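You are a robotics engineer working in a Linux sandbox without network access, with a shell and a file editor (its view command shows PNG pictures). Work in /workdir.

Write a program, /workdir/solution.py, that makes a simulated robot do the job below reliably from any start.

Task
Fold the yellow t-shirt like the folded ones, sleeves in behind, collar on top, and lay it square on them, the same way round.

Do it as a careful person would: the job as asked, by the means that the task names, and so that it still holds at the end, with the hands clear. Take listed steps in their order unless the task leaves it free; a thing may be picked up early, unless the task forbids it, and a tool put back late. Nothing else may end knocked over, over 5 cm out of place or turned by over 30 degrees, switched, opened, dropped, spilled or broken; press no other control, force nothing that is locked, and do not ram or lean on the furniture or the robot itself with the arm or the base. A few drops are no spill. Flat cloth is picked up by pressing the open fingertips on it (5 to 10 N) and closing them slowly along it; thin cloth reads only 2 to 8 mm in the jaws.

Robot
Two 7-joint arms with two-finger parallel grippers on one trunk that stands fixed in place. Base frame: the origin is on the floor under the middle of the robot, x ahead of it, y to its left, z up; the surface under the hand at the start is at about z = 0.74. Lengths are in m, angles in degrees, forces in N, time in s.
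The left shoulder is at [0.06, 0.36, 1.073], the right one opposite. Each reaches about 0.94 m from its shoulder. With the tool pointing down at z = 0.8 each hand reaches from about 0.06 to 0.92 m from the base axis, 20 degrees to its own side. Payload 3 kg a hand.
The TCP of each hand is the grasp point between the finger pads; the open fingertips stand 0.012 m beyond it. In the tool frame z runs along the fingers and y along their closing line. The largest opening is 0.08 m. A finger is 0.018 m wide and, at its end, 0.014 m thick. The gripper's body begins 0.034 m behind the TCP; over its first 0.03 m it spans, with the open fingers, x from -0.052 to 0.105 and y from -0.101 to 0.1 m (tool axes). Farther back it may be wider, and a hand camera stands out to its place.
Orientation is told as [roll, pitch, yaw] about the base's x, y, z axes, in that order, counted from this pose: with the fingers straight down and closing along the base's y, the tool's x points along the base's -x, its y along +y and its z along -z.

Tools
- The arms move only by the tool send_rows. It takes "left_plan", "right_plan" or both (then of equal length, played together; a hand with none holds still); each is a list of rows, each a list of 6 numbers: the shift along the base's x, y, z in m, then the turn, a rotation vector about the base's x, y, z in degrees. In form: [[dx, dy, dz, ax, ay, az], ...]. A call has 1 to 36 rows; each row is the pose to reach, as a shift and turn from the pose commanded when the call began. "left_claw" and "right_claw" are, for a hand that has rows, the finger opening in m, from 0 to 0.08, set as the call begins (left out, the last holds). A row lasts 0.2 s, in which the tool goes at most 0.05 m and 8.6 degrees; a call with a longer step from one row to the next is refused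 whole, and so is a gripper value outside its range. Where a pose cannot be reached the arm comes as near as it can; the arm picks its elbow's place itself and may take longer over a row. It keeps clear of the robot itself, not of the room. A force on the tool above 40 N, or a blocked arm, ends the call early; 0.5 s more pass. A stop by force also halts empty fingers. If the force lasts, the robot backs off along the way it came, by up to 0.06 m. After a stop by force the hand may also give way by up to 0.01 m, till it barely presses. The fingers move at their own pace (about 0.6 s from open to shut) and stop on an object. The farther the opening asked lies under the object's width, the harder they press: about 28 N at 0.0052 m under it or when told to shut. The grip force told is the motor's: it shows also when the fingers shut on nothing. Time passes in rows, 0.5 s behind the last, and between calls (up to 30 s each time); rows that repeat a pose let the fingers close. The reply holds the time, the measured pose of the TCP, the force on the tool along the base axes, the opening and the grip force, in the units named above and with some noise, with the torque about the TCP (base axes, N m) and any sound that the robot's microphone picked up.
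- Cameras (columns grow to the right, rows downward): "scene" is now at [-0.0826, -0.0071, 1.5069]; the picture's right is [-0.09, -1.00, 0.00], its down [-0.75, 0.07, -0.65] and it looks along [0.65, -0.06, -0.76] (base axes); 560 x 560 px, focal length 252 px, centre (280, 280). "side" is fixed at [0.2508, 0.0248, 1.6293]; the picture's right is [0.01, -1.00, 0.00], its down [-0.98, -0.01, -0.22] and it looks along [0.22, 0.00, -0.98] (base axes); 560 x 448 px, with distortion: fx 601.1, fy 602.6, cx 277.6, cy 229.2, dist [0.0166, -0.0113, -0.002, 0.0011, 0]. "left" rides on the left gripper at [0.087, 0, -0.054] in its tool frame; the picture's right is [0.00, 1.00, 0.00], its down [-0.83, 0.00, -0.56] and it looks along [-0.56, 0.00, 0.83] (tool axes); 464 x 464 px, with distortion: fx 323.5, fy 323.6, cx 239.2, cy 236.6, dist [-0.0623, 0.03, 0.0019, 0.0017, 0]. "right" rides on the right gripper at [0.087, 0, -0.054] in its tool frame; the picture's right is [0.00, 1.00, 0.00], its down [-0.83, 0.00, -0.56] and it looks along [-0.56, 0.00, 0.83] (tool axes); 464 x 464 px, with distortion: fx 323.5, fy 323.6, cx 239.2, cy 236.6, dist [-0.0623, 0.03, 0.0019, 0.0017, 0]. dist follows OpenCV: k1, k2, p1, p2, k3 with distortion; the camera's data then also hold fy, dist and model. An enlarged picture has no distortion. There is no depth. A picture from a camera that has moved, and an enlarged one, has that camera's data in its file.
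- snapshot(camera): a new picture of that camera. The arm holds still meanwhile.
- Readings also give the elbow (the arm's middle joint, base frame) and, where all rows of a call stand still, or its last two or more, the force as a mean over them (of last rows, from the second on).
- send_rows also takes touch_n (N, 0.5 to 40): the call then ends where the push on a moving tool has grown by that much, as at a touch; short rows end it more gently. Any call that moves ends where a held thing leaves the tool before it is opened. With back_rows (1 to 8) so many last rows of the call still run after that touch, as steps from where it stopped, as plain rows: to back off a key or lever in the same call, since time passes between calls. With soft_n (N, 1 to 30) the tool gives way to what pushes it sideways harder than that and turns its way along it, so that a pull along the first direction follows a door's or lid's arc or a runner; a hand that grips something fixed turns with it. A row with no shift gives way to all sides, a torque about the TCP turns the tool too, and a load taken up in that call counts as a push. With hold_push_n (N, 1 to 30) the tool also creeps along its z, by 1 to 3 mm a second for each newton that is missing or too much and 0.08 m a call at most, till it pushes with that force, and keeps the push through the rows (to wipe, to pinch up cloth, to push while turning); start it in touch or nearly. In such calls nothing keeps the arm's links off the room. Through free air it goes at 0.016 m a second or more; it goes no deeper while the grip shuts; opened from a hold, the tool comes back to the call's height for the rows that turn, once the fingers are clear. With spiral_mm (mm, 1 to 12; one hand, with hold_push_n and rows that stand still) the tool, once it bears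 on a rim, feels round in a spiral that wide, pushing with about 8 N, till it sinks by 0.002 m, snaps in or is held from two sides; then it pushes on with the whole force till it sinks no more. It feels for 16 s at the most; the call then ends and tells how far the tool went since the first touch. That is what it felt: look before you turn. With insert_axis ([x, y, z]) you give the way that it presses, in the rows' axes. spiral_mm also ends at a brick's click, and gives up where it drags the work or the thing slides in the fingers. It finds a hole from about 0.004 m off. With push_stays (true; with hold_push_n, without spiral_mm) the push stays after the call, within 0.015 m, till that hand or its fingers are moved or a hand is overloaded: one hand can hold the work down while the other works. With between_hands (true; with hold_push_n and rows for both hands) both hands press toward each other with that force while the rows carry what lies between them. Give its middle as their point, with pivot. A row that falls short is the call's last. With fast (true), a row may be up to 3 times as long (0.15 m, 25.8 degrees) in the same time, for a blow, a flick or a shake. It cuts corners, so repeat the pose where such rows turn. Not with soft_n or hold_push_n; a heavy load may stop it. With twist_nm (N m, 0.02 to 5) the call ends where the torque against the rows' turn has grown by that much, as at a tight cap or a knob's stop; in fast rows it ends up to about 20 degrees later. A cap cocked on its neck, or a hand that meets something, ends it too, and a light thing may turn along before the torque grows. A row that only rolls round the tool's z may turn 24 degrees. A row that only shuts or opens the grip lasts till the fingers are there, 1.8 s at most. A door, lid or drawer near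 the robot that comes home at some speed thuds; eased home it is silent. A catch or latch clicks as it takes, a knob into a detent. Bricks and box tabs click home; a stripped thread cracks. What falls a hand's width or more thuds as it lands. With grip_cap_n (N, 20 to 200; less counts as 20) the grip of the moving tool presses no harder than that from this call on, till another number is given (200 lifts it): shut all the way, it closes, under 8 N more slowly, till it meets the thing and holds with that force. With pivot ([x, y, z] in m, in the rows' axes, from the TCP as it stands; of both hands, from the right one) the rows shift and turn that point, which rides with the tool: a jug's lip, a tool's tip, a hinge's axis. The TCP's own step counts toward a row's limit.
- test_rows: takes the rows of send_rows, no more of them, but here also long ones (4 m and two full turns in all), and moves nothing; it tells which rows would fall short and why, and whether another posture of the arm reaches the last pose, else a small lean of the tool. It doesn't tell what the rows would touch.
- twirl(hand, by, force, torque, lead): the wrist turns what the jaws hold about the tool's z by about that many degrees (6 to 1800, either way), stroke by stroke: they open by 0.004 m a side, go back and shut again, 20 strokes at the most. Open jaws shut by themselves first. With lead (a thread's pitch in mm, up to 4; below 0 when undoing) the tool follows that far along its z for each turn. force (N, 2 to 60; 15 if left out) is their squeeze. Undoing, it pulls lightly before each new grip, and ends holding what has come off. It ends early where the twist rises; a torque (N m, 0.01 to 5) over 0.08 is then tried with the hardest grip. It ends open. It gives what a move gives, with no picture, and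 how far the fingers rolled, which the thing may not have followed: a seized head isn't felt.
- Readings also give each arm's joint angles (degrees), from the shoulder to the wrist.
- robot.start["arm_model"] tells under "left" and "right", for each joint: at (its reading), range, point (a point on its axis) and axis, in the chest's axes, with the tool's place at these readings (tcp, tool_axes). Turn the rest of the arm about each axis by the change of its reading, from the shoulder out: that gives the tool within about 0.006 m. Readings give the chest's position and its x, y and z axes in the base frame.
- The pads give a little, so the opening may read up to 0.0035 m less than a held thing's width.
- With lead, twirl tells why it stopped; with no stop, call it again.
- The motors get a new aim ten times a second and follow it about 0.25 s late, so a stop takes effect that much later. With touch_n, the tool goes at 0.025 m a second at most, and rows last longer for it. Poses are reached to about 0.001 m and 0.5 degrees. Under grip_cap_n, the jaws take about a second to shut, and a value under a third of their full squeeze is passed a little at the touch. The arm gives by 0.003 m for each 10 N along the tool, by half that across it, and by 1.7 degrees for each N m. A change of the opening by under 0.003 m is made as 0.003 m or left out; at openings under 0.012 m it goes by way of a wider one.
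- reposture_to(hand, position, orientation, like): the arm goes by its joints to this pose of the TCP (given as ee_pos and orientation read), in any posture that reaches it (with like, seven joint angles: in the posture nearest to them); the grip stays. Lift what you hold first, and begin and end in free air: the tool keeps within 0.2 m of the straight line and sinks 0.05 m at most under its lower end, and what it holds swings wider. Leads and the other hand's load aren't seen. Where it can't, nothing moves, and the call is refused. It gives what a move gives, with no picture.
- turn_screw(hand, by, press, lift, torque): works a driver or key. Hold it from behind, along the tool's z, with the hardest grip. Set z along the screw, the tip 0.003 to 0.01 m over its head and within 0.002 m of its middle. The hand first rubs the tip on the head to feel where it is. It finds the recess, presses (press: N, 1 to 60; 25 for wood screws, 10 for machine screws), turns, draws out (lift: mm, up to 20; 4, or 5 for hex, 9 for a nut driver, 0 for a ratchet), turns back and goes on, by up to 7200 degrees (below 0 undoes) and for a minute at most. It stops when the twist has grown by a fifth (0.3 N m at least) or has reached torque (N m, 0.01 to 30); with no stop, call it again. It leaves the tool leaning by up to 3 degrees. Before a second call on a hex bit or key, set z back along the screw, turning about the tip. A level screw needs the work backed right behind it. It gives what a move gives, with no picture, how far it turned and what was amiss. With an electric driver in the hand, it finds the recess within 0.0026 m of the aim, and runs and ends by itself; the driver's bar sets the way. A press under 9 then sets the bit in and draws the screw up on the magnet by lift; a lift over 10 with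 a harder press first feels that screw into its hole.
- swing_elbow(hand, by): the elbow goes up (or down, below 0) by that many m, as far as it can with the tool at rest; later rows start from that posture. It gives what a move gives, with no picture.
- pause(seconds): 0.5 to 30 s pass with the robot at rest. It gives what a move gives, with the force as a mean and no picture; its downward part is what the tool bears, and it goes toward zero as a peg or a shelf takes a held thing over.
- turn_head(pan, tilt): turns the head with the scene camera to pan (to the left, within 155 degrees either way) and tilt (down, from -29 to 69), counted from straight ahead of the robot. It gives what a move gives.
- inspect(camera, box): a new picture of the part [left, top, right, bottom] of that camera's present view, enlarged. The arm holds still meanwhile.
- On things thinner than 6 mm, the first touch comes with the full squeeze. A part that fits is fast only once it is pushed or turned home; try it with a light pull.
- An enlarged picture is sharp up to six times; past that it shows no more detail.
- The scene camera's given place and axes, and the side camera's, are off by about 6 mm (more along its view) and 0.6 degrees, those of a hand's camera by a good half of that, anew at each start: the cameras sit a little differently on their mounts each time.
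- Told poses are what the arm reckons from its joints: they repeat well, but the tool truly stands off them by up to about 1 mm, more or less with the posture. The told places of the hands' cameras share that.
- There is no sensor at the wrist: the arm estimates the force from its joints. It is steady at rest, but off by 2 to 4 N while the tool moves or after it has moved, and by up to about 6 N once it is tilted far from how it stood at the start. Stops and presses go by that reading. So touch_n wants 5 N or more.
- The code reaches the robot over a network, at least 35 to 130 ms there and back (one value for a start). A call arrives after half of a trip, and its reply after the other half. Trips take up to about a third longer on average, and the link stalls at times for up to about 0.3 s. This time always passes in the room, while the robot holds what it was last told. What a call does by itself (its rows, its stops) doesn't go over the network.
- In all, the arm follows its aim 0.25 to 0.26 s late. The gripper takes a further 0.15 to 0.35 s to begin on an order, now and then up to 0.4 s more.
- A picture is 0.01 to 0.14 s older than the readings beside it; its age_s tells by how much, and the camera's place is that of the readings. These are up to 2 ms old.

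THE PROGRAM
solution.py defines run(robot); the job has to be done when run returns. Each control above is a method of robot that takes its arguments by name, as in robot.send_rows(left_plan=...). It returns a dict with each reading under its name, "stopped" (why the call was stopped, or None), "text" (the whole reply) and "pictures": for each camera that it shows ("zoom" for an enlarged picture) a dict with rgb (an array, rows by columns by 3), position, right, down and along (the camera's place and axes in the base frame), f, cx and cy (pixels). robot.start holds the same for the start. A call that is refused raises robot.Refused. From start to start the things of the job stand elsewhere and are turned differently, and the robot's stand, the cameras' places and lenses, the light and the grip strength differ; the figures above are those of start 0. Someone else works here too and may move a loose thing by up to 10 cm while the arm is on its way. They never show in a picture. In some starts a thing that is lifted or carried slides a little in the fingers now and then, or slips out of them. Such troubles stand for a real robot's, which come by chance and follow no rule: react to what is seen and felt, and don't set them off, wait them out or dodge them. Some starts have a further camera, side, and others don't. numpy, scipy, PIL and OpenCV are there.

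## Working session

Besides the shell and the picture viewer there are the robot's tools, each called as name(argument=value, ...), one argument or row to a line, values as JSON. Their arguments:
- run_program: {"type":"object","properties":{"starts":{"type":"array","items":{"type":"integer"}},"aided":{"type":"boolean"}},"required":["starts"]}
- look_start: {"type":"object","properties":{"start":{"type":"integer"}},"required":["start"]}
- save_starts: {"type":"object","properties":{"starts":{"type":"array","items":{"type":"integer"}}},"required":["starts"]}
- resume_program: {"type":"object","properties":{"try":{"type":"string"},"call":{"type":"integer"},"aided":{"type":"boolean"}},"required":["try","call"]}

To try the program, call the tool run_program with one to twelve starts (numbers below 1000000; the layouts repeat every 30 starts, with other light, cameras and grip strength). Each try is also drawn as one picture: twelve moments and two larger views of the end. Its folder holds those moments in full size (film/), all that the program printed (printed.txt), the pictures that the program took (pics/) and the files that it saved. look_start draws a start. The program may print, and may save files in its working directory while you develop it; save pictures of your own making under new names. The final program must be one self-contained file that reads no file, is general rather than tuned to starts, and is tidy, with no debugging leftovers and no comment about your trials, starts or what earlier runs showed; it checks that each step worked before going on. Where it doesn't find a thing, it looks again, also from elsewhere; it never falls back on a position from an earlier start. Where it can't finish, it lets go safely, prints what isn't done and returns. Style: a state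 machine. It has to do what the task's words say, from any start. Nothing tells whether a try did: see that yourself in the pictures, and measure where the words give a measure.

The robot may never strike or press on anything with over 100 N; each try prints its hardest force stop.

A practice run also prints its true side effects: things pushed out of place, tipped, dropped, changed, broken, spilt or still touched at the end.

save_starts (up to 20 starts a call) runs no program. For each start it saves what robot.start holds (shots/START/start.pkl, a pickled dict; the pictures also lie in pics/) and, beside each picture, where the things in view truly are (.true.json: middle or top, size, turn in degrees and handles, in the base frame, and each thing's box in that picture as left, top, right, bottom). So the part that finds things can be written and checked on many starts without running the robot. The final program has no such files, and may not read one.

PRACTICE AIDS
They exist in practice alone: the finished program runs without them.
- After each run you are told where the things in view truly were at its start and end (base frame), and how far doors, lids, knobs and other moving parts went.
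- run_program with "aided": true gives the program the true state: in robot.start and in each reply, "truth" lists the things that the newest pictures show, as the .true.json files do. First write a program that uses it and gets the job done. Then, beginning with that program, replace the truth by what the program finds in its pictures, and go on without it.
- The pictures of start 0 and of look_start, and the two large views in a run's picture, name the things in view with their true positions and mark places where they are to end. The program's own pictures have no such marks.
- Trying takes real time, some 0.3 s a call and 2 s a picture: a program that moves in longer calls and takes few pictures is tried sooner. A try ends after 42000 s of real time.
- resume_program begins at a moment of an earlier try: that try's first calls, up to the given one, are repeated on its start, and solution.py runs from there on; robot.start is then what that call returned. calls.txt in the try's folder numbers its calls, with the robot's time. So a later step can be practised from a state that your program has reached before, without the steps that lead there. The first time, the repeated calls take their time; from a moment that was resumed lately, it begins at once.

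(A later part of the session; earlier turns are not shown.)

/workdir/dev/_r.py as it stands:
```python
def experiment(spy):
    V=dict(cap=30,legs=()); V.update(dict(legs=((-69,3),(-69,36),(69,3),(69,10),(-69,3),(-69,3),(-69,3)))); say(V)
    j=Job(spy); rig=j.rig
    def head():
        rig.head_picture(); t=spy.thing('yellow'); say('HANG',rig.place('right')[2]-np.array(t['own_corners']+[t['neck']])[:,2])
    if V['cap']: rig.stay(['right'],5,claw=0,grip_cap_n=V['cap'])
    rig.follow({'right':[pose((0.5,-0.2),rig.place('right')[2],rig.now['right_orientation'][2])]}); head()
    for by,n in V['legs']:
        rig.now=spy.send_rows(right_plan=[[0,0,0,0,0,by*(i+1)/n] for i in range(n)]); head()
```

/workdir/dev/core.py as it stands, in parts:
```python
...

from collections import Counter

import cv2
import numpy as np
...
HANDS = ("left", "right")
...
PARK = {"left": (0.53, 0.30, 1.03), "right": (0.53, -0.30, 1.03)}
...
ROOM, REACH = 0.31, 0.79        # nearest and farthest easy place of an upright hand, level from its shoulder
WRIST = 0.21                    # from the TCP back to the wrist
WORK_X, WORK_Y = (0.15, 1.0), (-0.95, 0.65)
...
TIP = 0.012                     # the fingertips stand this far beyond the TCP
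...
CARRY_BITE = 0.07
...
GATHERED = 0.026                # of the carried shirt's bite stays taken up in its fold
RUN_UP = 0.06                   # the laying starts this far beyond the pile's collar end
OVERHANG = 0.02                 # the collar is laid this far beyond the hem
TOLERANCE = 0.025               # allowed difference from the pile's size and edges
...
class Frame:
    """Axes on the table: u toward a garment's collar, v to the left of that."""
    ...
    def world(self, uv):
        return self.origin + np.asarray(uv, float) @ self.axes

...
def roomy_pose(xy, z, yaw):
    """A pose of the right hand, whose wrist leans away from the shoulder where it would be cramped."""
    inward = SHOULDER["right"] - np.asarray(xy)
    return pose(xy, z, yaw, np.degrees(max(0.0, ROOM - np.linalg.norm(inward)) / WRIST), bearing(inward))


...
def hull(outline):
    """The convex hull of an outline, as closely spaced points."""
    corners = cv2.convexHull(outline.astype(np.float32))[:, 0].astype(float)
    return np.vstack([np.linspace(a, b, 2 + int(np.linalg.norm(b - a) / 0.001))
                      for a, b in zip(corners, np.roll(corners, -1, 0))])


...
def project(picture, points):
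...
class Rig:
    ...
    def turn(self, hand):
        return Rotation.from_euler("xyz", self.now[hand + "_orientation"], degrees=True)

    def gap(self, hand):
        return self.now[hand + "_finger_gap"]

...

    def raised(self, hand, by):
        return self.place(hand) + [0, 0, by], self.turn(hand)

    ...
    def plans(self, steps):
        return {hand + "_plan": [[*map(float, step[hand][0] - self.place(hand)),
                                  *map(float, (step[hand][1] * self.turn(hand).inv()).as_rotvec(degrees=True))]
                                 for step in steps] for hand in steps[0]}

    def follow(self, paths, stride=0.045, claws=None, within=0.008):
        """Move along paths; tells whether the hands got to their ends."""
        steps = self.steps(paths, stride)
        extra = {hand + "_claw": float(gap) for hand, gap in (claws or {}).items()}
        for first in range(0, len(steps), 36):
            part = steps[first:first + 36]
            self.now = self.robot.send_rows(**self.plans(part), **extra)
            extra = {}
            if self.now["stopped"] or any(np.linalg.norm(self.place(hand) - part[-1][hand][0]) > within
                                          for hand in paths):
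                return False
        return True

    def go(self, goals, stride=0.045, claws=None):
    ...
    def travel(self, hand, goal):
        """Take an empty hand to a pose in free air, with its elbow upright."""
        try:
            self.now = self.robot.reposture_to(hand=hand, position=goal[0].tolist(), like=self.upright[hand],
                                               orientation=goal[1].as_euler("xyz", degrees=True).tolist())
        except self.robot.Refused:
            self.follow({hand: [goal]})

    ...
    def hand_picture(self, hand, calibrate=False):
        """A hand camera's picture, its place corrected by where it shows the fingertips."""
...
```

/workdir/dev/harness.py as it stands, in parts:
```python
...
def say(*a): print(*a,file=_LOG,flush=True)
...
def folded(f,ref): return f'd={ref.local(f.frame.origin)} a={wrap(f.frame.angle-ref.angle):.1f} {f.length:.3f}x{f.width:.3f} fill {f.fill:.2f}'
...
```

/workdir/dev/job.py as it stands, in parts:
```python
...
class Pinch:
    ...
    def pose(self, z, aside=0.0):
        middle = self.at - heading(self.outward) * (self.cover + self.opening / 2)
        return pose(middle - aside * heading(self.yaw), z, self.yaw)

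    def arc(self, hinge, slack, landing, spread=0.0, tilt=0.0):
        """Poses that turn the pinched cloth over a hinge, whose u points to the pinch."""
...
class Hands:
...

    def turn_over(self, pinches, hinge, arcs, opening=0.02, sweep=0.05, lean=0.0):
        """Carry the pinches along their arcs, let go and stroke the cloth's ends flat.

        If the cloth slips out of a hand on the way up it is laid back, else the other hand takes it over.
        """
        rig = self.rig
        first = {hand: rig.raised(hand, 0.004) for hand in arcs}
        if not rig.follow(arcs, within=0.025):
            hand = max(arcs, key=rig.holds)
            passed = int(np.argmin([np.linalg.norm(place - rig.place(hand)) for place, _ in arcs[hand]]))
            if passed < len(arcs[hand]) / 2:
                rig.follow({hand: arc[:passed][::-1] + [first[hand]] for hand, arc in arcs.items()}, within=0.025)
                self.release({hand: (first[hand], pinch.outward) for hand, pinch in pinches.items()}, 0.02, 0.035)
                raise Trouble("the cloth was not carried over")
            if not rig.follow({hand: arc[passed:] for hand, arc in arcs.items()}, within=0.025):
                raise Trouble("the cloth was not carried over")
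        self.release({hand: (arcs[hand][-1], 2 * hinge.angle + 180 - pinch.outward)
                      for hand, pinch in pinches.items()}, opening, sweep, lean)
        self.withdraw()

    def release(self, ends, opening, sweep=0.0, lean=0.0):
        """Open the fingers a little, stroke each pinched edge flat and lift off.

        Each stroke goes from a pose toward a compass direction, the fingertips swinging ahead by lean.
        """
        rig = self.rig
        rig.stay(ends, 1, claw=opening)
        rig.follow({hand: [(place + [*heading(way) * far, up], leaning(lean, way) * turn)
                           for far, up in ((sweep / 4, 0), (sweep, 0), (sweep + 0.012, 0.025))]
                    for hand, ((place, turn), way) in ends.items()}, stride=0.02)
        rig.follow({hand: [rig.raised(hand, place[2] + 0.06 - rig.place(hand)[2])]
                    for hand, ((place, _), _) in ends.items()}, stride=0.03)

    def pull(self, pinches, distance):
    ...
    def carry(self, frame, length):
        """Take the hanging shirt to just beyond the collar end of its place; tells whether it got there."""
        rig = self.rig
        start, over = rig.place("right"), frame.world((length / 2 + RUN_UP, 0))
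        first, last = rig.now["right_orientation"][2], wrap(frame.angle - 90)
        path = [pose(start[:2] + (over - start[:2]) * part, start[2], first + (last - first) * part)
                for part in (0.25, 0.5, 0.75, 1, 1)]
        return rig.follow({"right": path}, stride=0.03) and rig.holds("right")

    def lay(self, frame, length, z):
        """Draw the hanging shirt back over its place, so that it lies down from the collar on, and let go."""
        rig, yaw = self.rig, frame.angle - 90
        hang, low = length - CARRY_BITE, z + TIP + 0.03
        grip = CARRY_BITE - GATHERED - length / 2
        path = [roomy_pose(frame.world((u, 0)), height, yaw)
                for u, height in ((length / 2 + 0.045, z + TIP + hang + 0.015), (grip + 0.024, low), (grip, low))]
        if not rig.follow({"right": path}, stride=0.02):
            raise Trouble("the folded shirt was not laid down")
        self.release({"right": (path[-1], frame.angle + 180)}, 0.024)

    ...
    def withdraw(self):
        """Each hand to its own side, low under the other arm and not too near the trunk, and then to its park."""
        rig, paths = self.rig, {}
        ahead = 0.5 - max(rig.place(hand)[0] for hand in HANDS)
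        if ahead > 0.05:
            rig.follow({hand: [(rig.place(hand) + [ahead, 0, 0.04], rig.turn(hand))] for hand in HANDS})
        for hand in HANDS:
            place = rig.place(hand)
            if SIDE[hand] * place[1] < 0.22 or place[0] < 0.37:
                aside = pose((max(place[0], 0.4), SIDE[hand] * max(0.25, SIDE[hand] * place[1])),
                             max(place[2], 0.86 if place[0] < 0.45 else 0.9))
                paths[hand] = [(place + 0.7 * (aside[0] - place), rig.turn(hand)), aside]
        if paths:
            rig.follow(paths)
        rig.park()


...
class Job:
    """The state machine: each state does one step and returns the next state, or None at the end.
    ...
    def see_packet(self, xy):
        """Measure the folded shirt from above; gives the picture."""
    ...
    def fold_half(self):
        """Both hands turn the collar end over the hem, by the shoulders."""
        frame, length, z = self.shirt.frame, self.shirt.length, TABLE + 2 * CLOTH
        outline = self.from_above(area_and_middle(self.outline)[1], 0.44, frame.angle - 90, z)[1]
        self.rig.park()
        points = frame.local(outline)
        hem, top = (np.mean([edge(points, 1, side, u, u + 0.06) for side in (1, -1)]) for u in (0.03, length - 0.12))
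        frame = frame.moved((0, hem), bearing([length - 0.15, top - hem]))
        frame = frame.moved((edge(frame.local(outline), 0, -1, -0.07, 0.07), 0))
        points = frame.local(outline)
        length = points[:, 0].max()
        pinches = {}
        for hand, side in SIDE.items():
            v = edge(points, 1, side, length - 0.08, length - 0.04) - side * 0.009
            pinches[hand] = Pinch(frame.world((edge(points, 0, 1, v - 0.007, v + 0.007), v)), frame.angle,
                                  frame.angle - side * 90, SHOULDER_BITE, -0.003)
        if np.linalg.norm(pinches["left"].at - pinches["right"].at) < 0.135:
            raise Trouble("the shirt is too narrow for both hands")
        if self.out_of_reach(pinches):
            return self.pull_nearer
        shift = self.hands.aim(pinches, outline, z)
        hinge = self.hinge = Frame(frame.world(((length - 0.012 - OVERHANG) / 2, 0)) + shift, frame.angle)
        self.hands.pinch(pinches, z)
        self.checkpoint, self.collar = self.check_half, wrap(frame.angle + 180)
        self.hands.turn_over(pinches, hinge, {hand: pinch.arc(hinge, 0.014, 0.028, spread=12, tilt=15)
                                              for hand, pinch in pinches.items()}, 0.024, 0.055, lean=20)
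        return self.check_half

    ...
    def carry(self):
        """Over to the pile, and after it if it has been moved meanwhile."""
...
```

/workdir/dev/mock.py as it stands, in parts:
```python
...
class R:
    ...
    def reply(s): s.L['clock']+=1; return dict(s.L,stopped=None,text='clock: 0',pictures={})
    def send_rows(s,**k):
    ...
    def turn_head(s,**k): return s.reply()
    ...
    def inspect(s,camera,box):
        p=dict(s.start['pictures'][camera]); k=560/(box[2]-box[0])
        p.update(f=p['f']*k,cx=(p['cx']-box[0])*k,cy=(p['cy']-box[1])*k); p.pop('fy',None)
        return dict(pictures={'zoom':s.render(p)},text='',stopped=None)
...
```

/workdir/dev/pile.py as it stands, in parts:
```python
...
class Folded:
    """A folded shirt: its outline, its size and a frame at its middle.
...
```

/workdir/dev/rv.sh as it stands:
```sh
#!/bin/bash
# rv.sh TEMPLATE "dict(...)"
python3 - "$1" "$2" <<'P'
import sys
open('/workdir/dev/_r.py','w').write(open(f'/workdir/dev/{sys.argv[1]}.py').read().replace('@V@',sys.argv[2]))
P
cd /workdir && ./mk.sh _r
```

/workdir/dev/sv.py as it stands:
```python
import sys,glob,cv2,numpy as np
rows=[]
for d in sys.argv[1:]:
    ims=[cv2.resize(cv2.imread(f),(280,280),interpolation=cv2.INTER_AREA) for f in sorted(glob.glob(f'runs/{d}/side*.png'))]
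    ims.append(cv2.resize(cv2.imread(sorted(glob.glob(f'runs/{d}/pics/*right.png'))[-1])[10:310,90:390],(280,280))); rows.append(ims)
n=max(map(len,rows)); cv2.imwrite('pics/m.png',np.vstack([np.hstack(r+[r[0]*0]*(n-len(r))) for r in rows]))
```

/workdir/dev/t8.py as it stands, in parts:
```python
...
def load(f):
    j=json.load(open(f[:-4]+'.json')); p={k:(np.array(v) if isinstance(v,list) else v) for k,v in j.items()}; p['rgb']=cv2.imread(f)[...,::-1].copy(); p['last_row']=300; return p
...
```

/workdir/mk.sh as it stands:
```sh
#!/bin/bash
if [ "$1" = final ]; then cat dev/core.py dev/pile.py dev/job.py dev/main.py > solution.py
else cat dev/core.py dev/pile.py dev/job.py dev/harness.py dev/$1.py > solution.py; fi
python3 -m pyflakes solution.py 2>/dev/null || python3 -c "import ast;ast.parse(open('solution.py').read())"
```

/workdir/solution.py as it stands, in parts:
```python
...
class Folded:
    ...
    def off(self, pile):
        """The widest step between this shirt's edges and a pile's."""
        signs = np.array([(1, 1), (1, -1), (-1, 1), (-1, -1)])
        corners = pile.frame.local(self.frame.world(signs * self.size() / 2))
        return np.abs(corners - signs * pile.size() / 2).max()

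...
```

```bash
cd /workdir && cat > dev/r5.py <<'E'
def experiment(spy):
    V=dict(pile=((0.529,-0.573),-25.6),z=0.768,length=0.213,over=-0.02,top=0.015,drag=0.024,bulge=1,eye=((0.74,-0.16),-100)); V.update(@V@); say(V)
    global RUN_UP; RUN_UP=V['over']
    j=Job(spy); rig=j.rig; rig.upright={'left':[11.8,-2.5,5.0,135.9,0.1,46.6,16.7],'right':[11.3,0.9,4.5,126.0,-0.1,53.1,15.8]}
    f=Frame(*V['pile']); j.pile=Folded(hull(f.world(np.array([(1,1),(1,-1),(-1,-1),(-1,1)])*[0.111,0.091])),f.angle); z=j.pile_z=V['z']; j.collar=f.angle; length=V['length']
    j.hands.carry(f,length); say('GAP',rig.gap('right'))
    rig.travel('left',pose(V['eye'][0],0.93,V['eye'][1],38,V['eye'][1])); n=[0]
    def shot():
        p=rig.hand_picture('left'); c,r=project(p,np.append(f.world((0.05,0)),0.86)); n[0]+=1
        cv2.imwrite(f'side{n[0]}.png',spy.inspect(camera='left',box=[int(max(0,c-115)),int(max(0,r-115)),int(c+115),int(r+115)])['pictures']['zoom']['rgb'][::-1,::-1,::-1])
    hang,yaw=length-CARRY_BITE,f.angle-90; grip=CARRY_BITE-GATHERED-length/2
    a,b=np.array((length/2+V['over'],hang+V['top'])),np.array((grip+V['drag'],0.03)); P=[]
    for q in np.linspace(0,1,7):
        P.append(V['bulge']*np.array([a[0]+(b[0]-a[0])*np.sin(q*np.pi/2),b[1]+(a[1]-b[1])*np.cos(q*np.pi/2)])+(1-V['bulge'])*(a+(b-a)*q))
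    P=[roomy_pose(f.world((u,0)),z+TIP+h,yaw) for u,h in P+[(grip,0.03)]]
    for part in (P[:1],P[1:3],P[3:5],P[5:]):
        rig.follow({'right':part},stride=0.02); shot()
    j.hands.release({'right':(P[-1],f.angle+180)},0.024); rig.travel('left',pose(PARK['left'][:2],1.03))
    try: j.see_packet(f.origin); print(folded(j.packet,f))
    except Trouble as e: print(e)
E
dev/rv.sh r5 "dict()"
```

```text
(no output)
```

resume_program(
  try="027_start140",
  call=78,
)

```text
start 140: the program ran to its end; ended at 164 s after 20 calls; force stops 0; side effects: none; picture: runs/040_start140/film.png
truly, at the start (base frame, m): yellow t-shirt middle [0.492, -0.006, 0.742], its own corners (two of the hem, then the upper outer ends) [[0.269, -0.185, 0.742], [0.252, 0.148, 0.742], [0.594, 0.251, 0.743], [0.62, -0.253, 0.743]], the middle of its top edge [0.695, 0.004, 0.742], 100% lying open; folded white t-shirt middle [0.529, -0.578, 0.771], turned -116.0 degrees; folded red t-shirt middle [0.537, -0.574, 0.75], turned -119.0 degrees
truly, at the end (base frame, m): yellow t-shirt middle [0.523, -0.566, 0.802], its own corners (two of the hem, then the upper outer ends) [[0.612, -0.58, 0.803], [0.587, -0.629, 0.807], [0.571, -0.529, 0.811], [0.528, -0.502, 0.788]], the middle of its top edge [0.611, -0.619, 0.816], 22% lying open; folded white t-shirt middle [0.529, -0.578, 0.771], turned -116.0 degrees; folded red t-shirt middle [0.537, -0.574, 0.75], turned -119.0 degrees; linen basket middle [0.835, -0.67, 0.785], turned -82.0 degrees
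d=[0.005 0.006] a=4.4 0.207x0.167 fill 0.95
```

```bash
cd /workdir && d=$(ls -d runs/*_start140 | tail -1); grep -E '!!|LAID|GAP' $d/log.txt | cut -c1-150; python3 dev/sv.py ${d#runs/}
```

```text
GAP 0.0062
LAID d=[0.005 0.006] a=4.4 0.207x0.167 fill 0.95 out 0.005 off 0.022 bare 0 None
```

View /workdir/pics/m.png

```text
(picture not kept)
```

```bash
cd /workdir; grep -E '^Q (24|21) (1[0-9]|20) ' runs/032_start12/log.txt | cut -c1-130; python3 - <<'E'
import pickle,glob
s=pickle.load(open(sorted(glob.glob('/workdir/shots/*/start.pkl'))[0],'rb')); print(s['arm_model']['right']['range'])
E
grep -E '^Q (21) (1[2-9]|20) ' runs/032_start5/log.txt | cut -c1-130
```

```text
Q 24 10 [9.1, -6.7, 35.5, 162.5, 20.0, 9.3, -47.4] [-8.6, 2.7, 46.5, 150.7, 22.1, 17.4, -91.3]
Q 24 11 [0.8, -5.2, 46.2, 166.0, 5.5, 2.8, -31.2] [-8.0, 2.7, 49.1, 155.6, 30.6, 10.8, -97.8]
Q 24 12 [-47.7, -5.4, 93.8, 167.2, -14.3, -3.1, -11.8] [-7.7, 6.3, 51.3, 159.3, 34.3, 2.3, -100.6]
Q 24 13 [-72.9, -12.1, 123.0, 167.4, -13.3, -10.5, -7.5] [-5.9, 13.4, 50.4, 161.3, 34.1, -8.0, -101.7]
Q 24 14 [-79.3, -20.1, 132.0, 166.3, -14.3, -16.3, -2.8] [-2.3, 22.3, 46.3, 161.4, 32.3, -19.0, -103.1]
Q 24 15 [-116.4, -13.3, 158.6, 163.8, -34.3, -11.1, 5.2] [8.4, 14.6, 35.5, 158.2, 38.0, 0.8, -104.2]
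Q 24 16 [-108.6, -25.9, 141.2, 145.4, -102.6, -27.6, 70.8] [14.2, 12.4, 26.4, 155.4, 29.6, 15.4, -96.2]
Q 24 17 [-106.0, -23.9, 141.8, 147.9, -100.5, -25.6, 70.9] [12.9, 10.6, 29.7, 158.6, 34.2, 13.9, -98.7]
Q 24 18 [-104.4, -22.3, 142.8, 150.4, -97.2, -23.7, 69.9] [12.0, 9.1, 33.0, 161.3, 39.2, 12.7, -101.3]
Q 24 19 [-96.1, -19.0, 136.7, 148.5, -109.8, -24.6, 84.8] [11.8, 0.9, 35.1, 163.8, 42.5, 18.5, -101.4]
Q 24 20 [-86.8, -14.9, 128.8, 145.1, -125.8, -27.1, 102.9] [12.0, -8.6, 34.7, 164.6, 41.4, 27.4, -98.5]
Q 21 10 [5.7, -10.9, 32.5, 165.3, 39.1, 12.3, -78.8] [2.3, 8.5, 39.4, 145.9, 5.0, 14.8, -65.4]
Q 21 11 [12.1, -8.9, 33.0, 168.6, 47.4, 5.6, -81.1] [4.6, 8.3, 38.7, 151.0, 3.0, 8.5, -62.6]
Q 21 12 [22.9, -1.7, 30.4, 167.4, 69.2, -4.1, -96.3] [16.2, 10.1, 26.9, 154.8, -7.1, 0.5, -53.1]
Q 21 13 [-45.6, -25.1, 106.9, 161.6, 108.4, 15.1, -121.7] [34.0, 13.1, 9.4, 156.6, -11.5, -6.8, -47.8]
Q 21 14 [-48.3, -35.2, 114.1, 160.1, 120.8, 21.2, -126.1] [46.7, 19.0, -1.2, 156.4, -7.9, -14.5, -49.2]
Q 21 15 [-54.1, -26.4, 113.0, 161.0, 103.8, 23.2, -117.9] [16.1, 18.7, 24.5, 154.0, -17.7, -1.6, -44.9]
Q 21 16 [-56.7, -21.8, 109.5, 161.7, 88.9, 29.6, -108.5] [-4.4, 22.6, 44.2, 150.5, -11.8, 12.6, -51.5]
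Q 21 17 [-53.4, -19.0, 109.8, 163.4, 90.8, 26.3, -108.3] [-4.5, 21.2, 45.4, 153.7, -11.3, 10.2, -50.4]
Q 21 18 [-49.3, -16.3, 109.4, 165.0, 92.9, 23.6, -106.7] [-4.5, 19.9, 46.9, 157.0, -10.8, 7.1, -49.4]
Q 21 19 [-65.4, 8.2, 120.9, 173.4, 56.3, 2.8, -79.7] [-18.6, 15.4, 63.5, 159.5, -5.1, 11.4, -51.7]
Q 21 20 [-77.3, 7.8, 133.0, 173.5, 56.4, 4.5, -79.3] [-46.2, 12.6, 92.7, 160.2, 0.0, 17.5, -54.5]
[[-164.0, 164.0], [-99.0, 99.0], [-164.0, 164.0], [6.0, 174.0], [-164.0, 164.0], [-33.0, 179.0], [-209.0, 119.0]]
Q 21 12 [11.8, -5.5, 32.5, 166.9, 52.1, 12.0, -85.2] [16.4, 9.5, 29.1, 149.2, 19.3, 16.7, -74.6]
Q 21 13 [14.3, 1.3, 33.4, 165.8, 62.1, 6.3, -92.7] [17.5, 13.3, 28.7, 150.7, 18.5, 11.3, -73.5]
Q 21 14 [12.5, 10.2, 36.8, 161.5, 79.0, 0.0, -109.6] [19.1, 18.1, 27.1, 150.7, 16.7, 6.7, -73.2]
Q 21 15 [12.4, 10.6, 38.3, 161.4, 82.7, -0.5, -112.6] [19.9, 17.4, 26.8, 151.6, 16.7, 6.4, -72.1]
Q 21 16 [12.7, 10.6, 39.4, 161.4, 86.0, -1.0, -114.0] [18.3, 17.3, 29.0, 152.8, 17.8, 5.2, -73.3]
Q 21 17 [14.8, 10.6, 41.0, 160.3, 101.0, -2.3, -125.6] [17.9, 16.1, 31.5, 155.4, 19.5, 4.1, -72.2]
Q 21 18 [19.3, 10.1, 39.8, 160.3, 108.9, -2.3, -129.9] [16.2, 15.3, 35.5, 158.4, 21.5, 1.1, -72.3]
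Q 21 19 [15.1, -1.8, 48.6, 169.0, 86.2, 4.9, -100.7] [9.8, 8.4, 44.6, 160.5, 26.4, 6.2, -73.8]
Q 21 20 [6.0, -23.2, 59.8, 173.5, 75.1, 23.3, -85.0] [5.3, -1.9, 51.7, 160.2, 39.8, 15.4, -81.8]
```

```bash
cd /workdir && for s in 031_start174 027_start144 031_start162 031_start170 031_start164 027_start141; do echo $s; awk '/STATE fold_half/{g=1} g&&/^PINCH/{f=1} /STATE check_half/{f=0;exit} f' runs/$s/log.txt | grep '| l' | sed -E 's/^(#[0-9]+ [a-z]+) .*\| l (\[[^ ]*) (\[[^ ]*) [^E]*(E=[^ ]*).*/\1 \2 \3 \4/' | head -8; done
```

```text
031_start174
#52 send [0.287,0.054,0.763] [0,0,-72] E=[0.19,0.23,1.34]
#53 send [0.287,0.053,0.763] [0,0,-72] E=[0.19,0.23,1.34]
#54 send [0.243,0.038,0.791] [0,0,-72] E=[0.15,0.25,1.36]
#55 send [0.243,0.039,0.826] [0,0,-72] E=[0.12,0.28,1.38]
#56 send [0.453,0.038,0.867] [0,0,-72] E=[0.19,0.28,1.36]
#57 send [0.454,0.25,0.9] [0,0,0] E=[0.11,0.34,1.39]
#58 repo [0.53,0.3,1.03] [0,0,0] E=[0.09,0.35,1.4]
#65 send [0.656,0.19,0.825] [0,0,-72] E=[0.3,0.32,1.29]
027_start144
#52 send [0.31,0.061,0.763] [0,0,-72] E=[0.2,0.24,1.34]
#53 send [0.309,0.061,0.763] [0,0,-72] E=[0.2,0.24,1.34]
#54 send [0.266,0.045,0.791] [0,0,-72] E=[0.16,0.25,1.36]
#55 send [0.266,0.045,0.826] [0,0,-72] E=[0.13,0.28,1.38]
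#56 send [0.4,0.25,0.86] [0,0,0] E=[0.11,0.34,1.4]
#57 repo [0.53,0.301,1.03] [0,0,0] E=[0.09,0.35,1.4]
#64 send [0.676,0.204,0.825] [0,0,-71] E=[0.31,0.33,1.29]
#67 send [0.677,0.201,0.763] [0,0,-71] E=[0.33,0.32,1.25]
031_start162
#50 send [0.381,0.197,0.78] [15,-11,-102] E=[0.29,0.42,1.29]
#51 send [0.382,0.197,0.78] [15,-11,-102] E=[0.29,0.42,1.3]
#52 send [0.316,0.207,0.807] [-5,-12,-98] E=[0.14,0.31,1.39]
#53 send [0.316,0.207,0.841] [-5,-12,-98] E=[0.08,0.32,1.4]
#54 send [0.499,0.206,0.882] [-5,-12,-98] E=[0.18,0.34,1.38]
#55 send [0.5,0.251,0.9] [0,0,0] E=[0.15,0.34,1.39]
#56 repo [0.529,0.3,1.03] [0,0,0] E=[0.09,0.35,1.4]
031_start170
#52 send [0.608,0.085,0.856] [1,-6,-87] E=[0.33,0.45,1.23]
#53 send [0.671,0.092,0.76] [0,0,-86] E=[0.37,0.4,1.16]
#54 send [0.672,0.093,0.761] [0,0,-86] E=[0.37,0.4,1.16]
#55 send [0.718,0.095,0.785] [0,0,-86] E=[0.38,0.39,1.15]
#56 send [0.718,0.095,0.82] [0,0,-86] E=[0.37,0.39,1.16]
#57 send [0.718,0.095,0.821] [0,0,-86] E=[0.37,0.39,1.16]
#58 send [0.718,0.095,0.842] [0,0,-86] E=[0.37,0.39,1.18]
#59 send [0.715,0.176,0.878] [0,0,-87] E=[0.34,0.44,1.22]
031_start164
#52 send [0.289,0.003,0.778] [15,-12,-96] E=[0.11,0.16,1.33]
#53 send [0.289,0.003,0.778] [15,-12,-96] E=[0.11,0.16,1.33]
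#54 send [0.223,0.005,0.807] [-5,-12,-91] E=[0.21,0.28,1.35]
#55 send [0.224,0.005,0.843] [-5,-12,-91] E=[0.19,0.33,1.37]
#56 send [0.382,0.005,0.865] [-5,-12,-91] E=[0.25,0.37,1.34]
#57 send [0.387,0.091,0.865] [-5,-12,-91] E=[0.22,0.42,1.35]
#58 repo [0.53,0.3,1.03] [0,0,0] E=[0.09,0.36,1.4]
027_start141
#97 send [0.386,0.164,0.781] [15,-12,-85] E=[0.24,0.28,1.34]
#98 send [0.386,0.164,0.781] [15,-12,-85] E=[0.24,0.28,1.34]
#99 send [0.32,0.155,0.807] [-5,-12,-80] E=[0.19,0.36,1.37]
#100 send [0.32,0.155,0.842] [-5,-12,-80] E=[0.15,0.39,1.39]
#101 send [0.4,0.25,0.861] [0,0,0] E=[0.12,0.37,1.39]
#102 repo [0.53,0.3,1.03] [0,0,0] E=[0.09,0.35,1.4]
```

```bash
cd /workdir && for s in 12 27 0 21; do grep -h -E '^L ' runs/032_start$s/log.txt | awk '{m=0; for(i=3;i<=NF-2;i++){v=$i+0; if(v>m)m=v}; printf "%s:%d/%s,%s  ", $2, m, $(NF-1), $NF}'; echo; done; cat dev/mock.py | head -60
```

```text
12:35/32,32  24:33/21,23  20:32/22,23  11:30/31,32  28:34/31,32  21:35/33,33!  8:29/27,29  14:30/18!,18!  
12:38/31,30  24:37/30,29  20:35/33,39  11:32/32,34  28:37/31,31  21:38/32,41  8:30/26,30  14:32/30,33  
12:34/32,32  24:33/21,23  20:34/35,41  11:29/30,32  28:33/31,32  21:34/33,34!  8:28/27,29  14:29/18!,18!  
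12:37/32,30  24:35/25,30  20:34/27,31  11:32/32,34  28:36/31,29  21:36/30,32  8:31/26,29  14:32/31,35  
"""Kinematic mock with synthetic pictures, only for catching coding errors."""
import sys,os,pickle,numpy as np,cv2
from scipy.spatial.transform import Rotation as Rot
os.makedirs('/tmp/mock',exist_ok=True); src=open('/workdir/solution.py').read(); os.chdir('/tmp/mock'); open('log.txt','w')
G={}; exec(src,G); Frame=G['Frame']
HALF=[(0,0.166),(0.265,0.167),(0.253,0.205),(0.346,0.2525),(0.413,0.14),(0.443,0.07),(0.453,0.055),(0.434,0.02)]
POLY=np.array(HALF+[(u,-v) for u,v in HALF[::-1]])
POLY=np.vstack([np.linspace(a,b,20) for a,b in zip(POLY,np.roll(POLY,-1,0))])
PK=np.array([(-.112,.09),(.1,.092),(.112,.05),(.1,.02),(.1,-.02),(.112,-.05),(.1,-.092),(-.112,-.09)])
class R:
    class Refused(Exception): pass
    def __init__(s,k=0,script={}):
        s.start=pickle.load(open(f'/workdir/shots/{k}/start.pkl','rb')); s.L={a:b for a,b in s.start.items() if a not in('pictures','truth')}
        s.F=Frame((0.31,0.03),-11); s.pile=Frame((0.46,-0.41),-18); s.stage=0; s.n=0; s.held=False; s.script=script; s.pinches=0
        s.start['truth']=[dict(name='yellow t-shirt',centre=[0.536,-0.012,0.74],own_corners=[[0,0,0]]*4,neck=[0,0,0],top_z=0,lies_open=1)]
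    def reply(s): s.L['clock']+=1; return dict(s.L,stopped=None,text='clock: 0',pictures={})
    def send_rows(s,**k):
        for h in ('left','right'):
            if h+'_plan' in k:
                P=np.array(k[h+'_plan'],float); assert 1<=len(P)<=36
                D=np.diff(np.vstack([np.zeros(6),P]),axis=0); assert np.linalg.norm(D[:,:3],axis=1).max()<=0.05
                Q=Rot.from_rotvec(np.vstack([np.zeros(3),P[:,3:]]),degrees=True); assert np.degrees((Q[1:]*Q[:-1].inv()).magnitude()).max()<8.6
                s.L[h+'_ee_pos']=(np.array(s.L[h+'_ee_pos'])+P[-1,:3]).tolist()
                s.L[h+'_orientation']=(Q[-1]*Rot.from_euler('xyz',s.L[h+'_orientation'],degrees=True)).as_euler('xyz',degrees=True).tolist()
                if h+'_claw' in k:
                    c=k[h+'_claw']; assert 0<=c<=0.08
                    if c==0:
                        s.pinches+=1; c=0 if s.pinches in s.script.get('miss',()) else (0.008 if s.stage>=3 else 0.003); s.held=True
                    elif s.held and 0<s.L[h+'_finger_gap']<0.01: s.stage=min(4,s.stage+1); s.held=False
                    s.L[h+'_finger_gap']=c; s.L[h+'_grip_force']=28 if k[h+'_claw']==0 else 0
        s.n+=1
        if s.n in s.script: s.script[s.n](s)
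        return s.reply()
    def test_rows(s,**k): return dict(text='every row is in reach',stopped=None)
    def turn_head(s,**k): return s.reply()
    def reposture_to(s,hand,position,orientation,like=None):
        s.L[hand+'_ee_pos']=list(position); s.L[hand+'_orientation']=list(orientation); return s.reply()
    def render(s,p):
        n=p['rgb'].shape[0]; im=np.zeros((n,n,3),'u1'); im[:]=(120,95,65)
        P=POLY.copy()
        if s.stage>=1: P[:,1]=np.minimum(P[:,1],0.093)
        if s.stage>=2: P[:,1]=np.maximum(P[:,1],-0.093)
        Y=(s.F.world(P),0.745) if s.stage<3 else (s.F.moved((0.11,0),180).world(PK),0.752) if s.stage==3 else (s.pile.world(PK),0.794)
        for (o,z),c in (((s.pile.world(PK),0.772),(190,185,175)),(Y,(190,150,45))):
            u,v=G['project'](p,np.c_[o,np.full(len(o),z)]); cv2.fillPoly(im,[np.round(np.clip(np.c_[u,v],-3e4,3e4)*16).astype('i4')],c,cv2.LINE_AA,4)
        if s.stage>=3:
            f=s.pile if s.stage==4 else s.F.moved((0.11,0),180); o=f.world([(-.1,.03),(-.03,.03),(-.03,-.03),(-.1,-.03)])
            u,v=G['project'](p,np.c_[o,np.full(4,Y[1])]); cv2.fillPoly(im,[np.round(np.c_[u,v]).astype('i4')],(90,50,90))
        return dict(p,rgb=im)
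    def snapshot(s,camera):
        p=dict(s.start['pictures'][camera])
        for k in ('position','right','down','along'): p[k]=np.array(p[k],float)
        if camera!='scene':
            T=Rot.from_euler('xyz',s.L[camera+'_orientation'],degrees=True)
            p.update(position=s.L[camera+'_ee_pos']+T.apply([-0.087,0,0.054]),right=T.apply([0,1,0]),down=T.apply([.829,0,.559]),along=T.apply([.559,0,-.829]))
        return dict(pictures={camera:s.render(p)},text='',stopped=None)
    def inspect(s,camera,box):
        p=dict(s.start['pictures'][camera]); k=560/(box[2]-box[0])
        p.update(f=p['f']*k,cx=(p['cx']-box[0])*k,cy=(p['cy']-box[1])*k); p.pop('fy',None)
        return dict(pictures={'zoom':s.render(p)},text='',stopped=None)
```

```bash
cd /workdir && cp dev/job.py dev/job_031.bak && cp dev/core.py dev/core_031.bak && python3 - <<'E'
import re
c=open('dev/core.py').read(); j=open('dev/job.py').read()
def sub(s,a,b):
    assert s.count(a)==1,(s.count(a),a); return s.replace(a,b)
c=sub(c,"RUN_UP = 0.06                   # the laying starts this far beyond the pile's collar end\n","BOW = 0.02                      # the hanging shirt's lower end bows out this far ahead of the hand\n")
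c=sub(c,"WRIST = 0.21 ","ELBOW_OUT = 0.375               # the left elbow is kept inside this y, for the wall on that side\nWRIST = 0.21 ")
c=sub(c,'''    def follow(self, paths, stride=0.045, claws=None, within=0.008):
        """Move along paths; tells whether the hands got to their ends."""
        steps = self.steps(paths, stride)
        extra = {hand + "_claw": float(gap) for hand, gap in (claws or {}).items()}
        for first in range(0, len(steps), 36):
            part = steps[first:first + 36]
            self.now = self.robot.send_rows(**self.plans(part), **extra)
            extra = {}
            if self.now["stopped"] or any(np.linalg.norm(self.place(hand) - part[-1][hand][0]) > within
                                          for hand in paths):
                return False
        return True
''','''    def follow(self, paths, stride=0.045, claws=None, within=0.008, per_call=36):
        """Move along paths; tells whether the hands got to their ends.

        With few rows in a call, an arm that gets cramped does not swing its elbow out beforehand.
        """
        steps = self.steps(paths, stride)
        extra = {hand + "_claw": float(gap) for hand, gap in (claws or {}).items()}
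        for first in range(0, len(steps), per_call):
            part = steps[first:first + per_call]
            self.now = self.robot.send_rows(**self.plans(part), **extra)
            extra, stopped = {}, self.now["stopped"]
            if "left" in paths and self.now["left_elbow"][1] > ELBOW_OUT:
                self.raise_left_elbow()
            if stopped or any(np.linalg.norm(self.place(hand) - part[-1][hand][0]) > within for hand in paths):
                return False
        return True

    def raise_left_elbow(self):
        with suppress(self.robot.Refused):
            self.now = self.robot.swing_elbow(hand="left", by=0.08)
''')
c=sub(c,"from collections import Counter\n","from collections import Counter\nfrom contextlib import suppress\n")
j=sub(j,"opening=0.02, sweep=0.05, lean=0.0):\n        \"\"\"Carry","opening=0.02, sweep=0.05, lean=0.0, per_call=36):\n        \"\"\"Carry")
j=sub(j,"if not rig.follow(arcs, within=0.025):","if not rig.follow(arcs, within=0.025, per_call=per_call):")
j=sub(j,"if not rig.follow({hand: arc[passed:] for hand, arc in arcs.items()}, within=0.025):","if not rig.follow({hand: arc[passed:] for hand, arc in arcs.items()}, within=0.025, per_call=per_call):")
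j=sub(j,"for hand, pinch in pinches.items()}, opening, sweep, lean)","for hand, pinch in pinches.items()}, opening, sweep, lean, per_call)")
j=sub(j,"def release(self, ends, opening, sweep=0.0, lean=0.0):\n        \"\"\"Open the fingers a little, stroke each pinched edge flat and lift off.","def release(self, ends, opening, sweep=0.0, lean=0.0, per_call=36):\n        \"\"\"Open the fingers a little, stroke each pinched edge flat and lift off, away from the trunk.")
j=sub(j,'''in ends.items()}, stride=0.02)
        rig.follow({hand: [rig.raised(hand, place[2] + 0.06 - rig.place(hand)[2])]
                    for hand, ((place, _), _) in ends.items()}, stride=0.03)
''','''in ends.items()}, stride=0.02, per_call=per_call)
        ahead = np.clip(0.35 - max(rig.place(hand)[0] for hand in ends), 0, 0.04)
        rig.follow({hand: [rig.raised(hand, place[2] + 0.06 - rig.place(hand)[2], ahead)]
                    for hand, ((place, _), _) in ends.items()}, stride=0.03, per_call=per_call)
''')
c=sub(c,'''    def raised(self, hand, by):
        return self.place(hand) + [0, 0, by], self.turn(hand)''','''    def raised(self, hand, by, ahead=0.0):
        return self.place(hand) + [ahead, 0, by], self.turn(hand)''')
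j=sub(j,'''"""Take the hanging shirt to just beyond the collar end of its place; tells whether it got there."""''','''"""Take the hanging shirt over the collar end of its place; tells whether it got there."""''')
j=sub(j,"frame.world((length / 2 + RUN_UP, 0))","frame.world((length / 2 - BOW, 0))")
j=sub(j,'''        hang, low = length - CARRY_BITE, z + TIP + 0.03
        grip = CARRY_BITE - GATHERED - length / 2
        path = [roomy_pose(frame.world((u, 0)), height, yaw)
                for u, height in ((length / 2 + 0.045, z + TIP + hang + 0.015), (grip + 0.024, low), (grip, low))]
''','''        first, high = length / 2 - BOW, length - CARRY_BITE + 0.015
        last, low = CARRY_BITE - GATHERED - length / 2, 0.03
        curve = [(first + (last + 0.024 - first) * np.sin(angle), low + (high - low) * np.cos(angle))
                 for angle in np.linspace(0, np.pi / 2, 7)]
        path = [roomy_pose(frame.world((u, 0)), z + TIP + height, yaw) for u, height in curve + [(last, low)]]
''')
j=sub(j,'''            rig.follow({hand: [(rig.place(hand) + [ahead, 0, 0.04], rig.turn(hand))] for hand in HANDS})
''','''            rig.follow({hand: [rig.raised(hand, 0.04, ahead)] for hand in HANDS}, within=0.025, per_call=2)
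''')
j=sub(j,'''        if paths:
            rig.follow(paths)
''','''        if "left" in paths:
            rig.raise_left_elbow()
        if paths:
            rig.follow(paths)
''')
j=sub(j,'''                                              for hand, pinch in pinches.items()}, 0.024, 0.055, lean=20)''','''                                              for hand, pinch in pinches.items()}, 0.024, 0.055, lean=20, per_call=1)''')
open('dev/core.py','w').write(c); open('dev/job.py','w').write(j)
m=open('dev/mock.py').read()
m=sub(m,"    def turn_head(s","    def swing_elbow(s,**k): return s.reply()\n    def turn_head(s"); open('dev/mock.py','w').write(m)
E
./mk.sh e11; python3 dev/mock.py 2>&1 | tail -12; awk 'length>120' solution.py | head -3 | cut -c1-80
```

```text
> find_pile PILE True d=[ 0.46 -0.41] a=-18.0 0.226x0.184 fill 0.99 0.7720263639213639 [0.011 0.001 0.    0.   ] > find_shirt > fold_side REACH -0.13 PINCH [3.0, 3.0] > check_side FIT [] 0.743 FIT [1] 0.988 BEYOND 0.0 > fold_side REACH -0.23 PINCH [3.0, 3.0] > check_side FIT [1] 0.651 FIT [1, -1] 0.986 BEYOND 0.002 > fold_half REACH -0.033 PINCH [3.0, 3.0] > check_half FIT [1, -1] 0.41 HALF 0.019 0.5 > find_packet PACKET d=[0. 0.] a=0.0 0.225x0.183 fill 0.99 out 0.001  top 0 > confirm_pile PILE True d=[ 0.46 -0.41] a=-18.0 0.226x0.184 fill 0.99 0.7720267194989932 [0.011 0.    0.    0.   ] > pick_up PINCH [8.0] > carry HEAD (array([0., 0.]), 0.0) > lay_down LAID d=[-0.  0.] a=-0.1 0.225x0.183 fill 0.99 out 0.001 off 0.001 bare 0 top 0 > smooth LAID d=[-0.  0.] a=0.1 0.225x0.183 fill 0.99 out 0.001 off 0.001 bare 0 top 0 > flatten > check_pile LAID d=[-0. -0.] a=0.1 0.225x0.184 fill 0.99 out 0.001 off 0.001 bare 0 top 0 144
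The shirt lies folded on the pile.
                x={a:b for a,b in k.items() if not a.endswith('_plan') and a not
                say(f"#{s.n} {name[:4]} t={L['clock']:.1f} w={time.time()-s.t0:.
STARTS={0:(0.536,-0.012),1:(0.541,0.019),2:(0.563,-0.078),3:(0.562,-0.081),4:(0.
```

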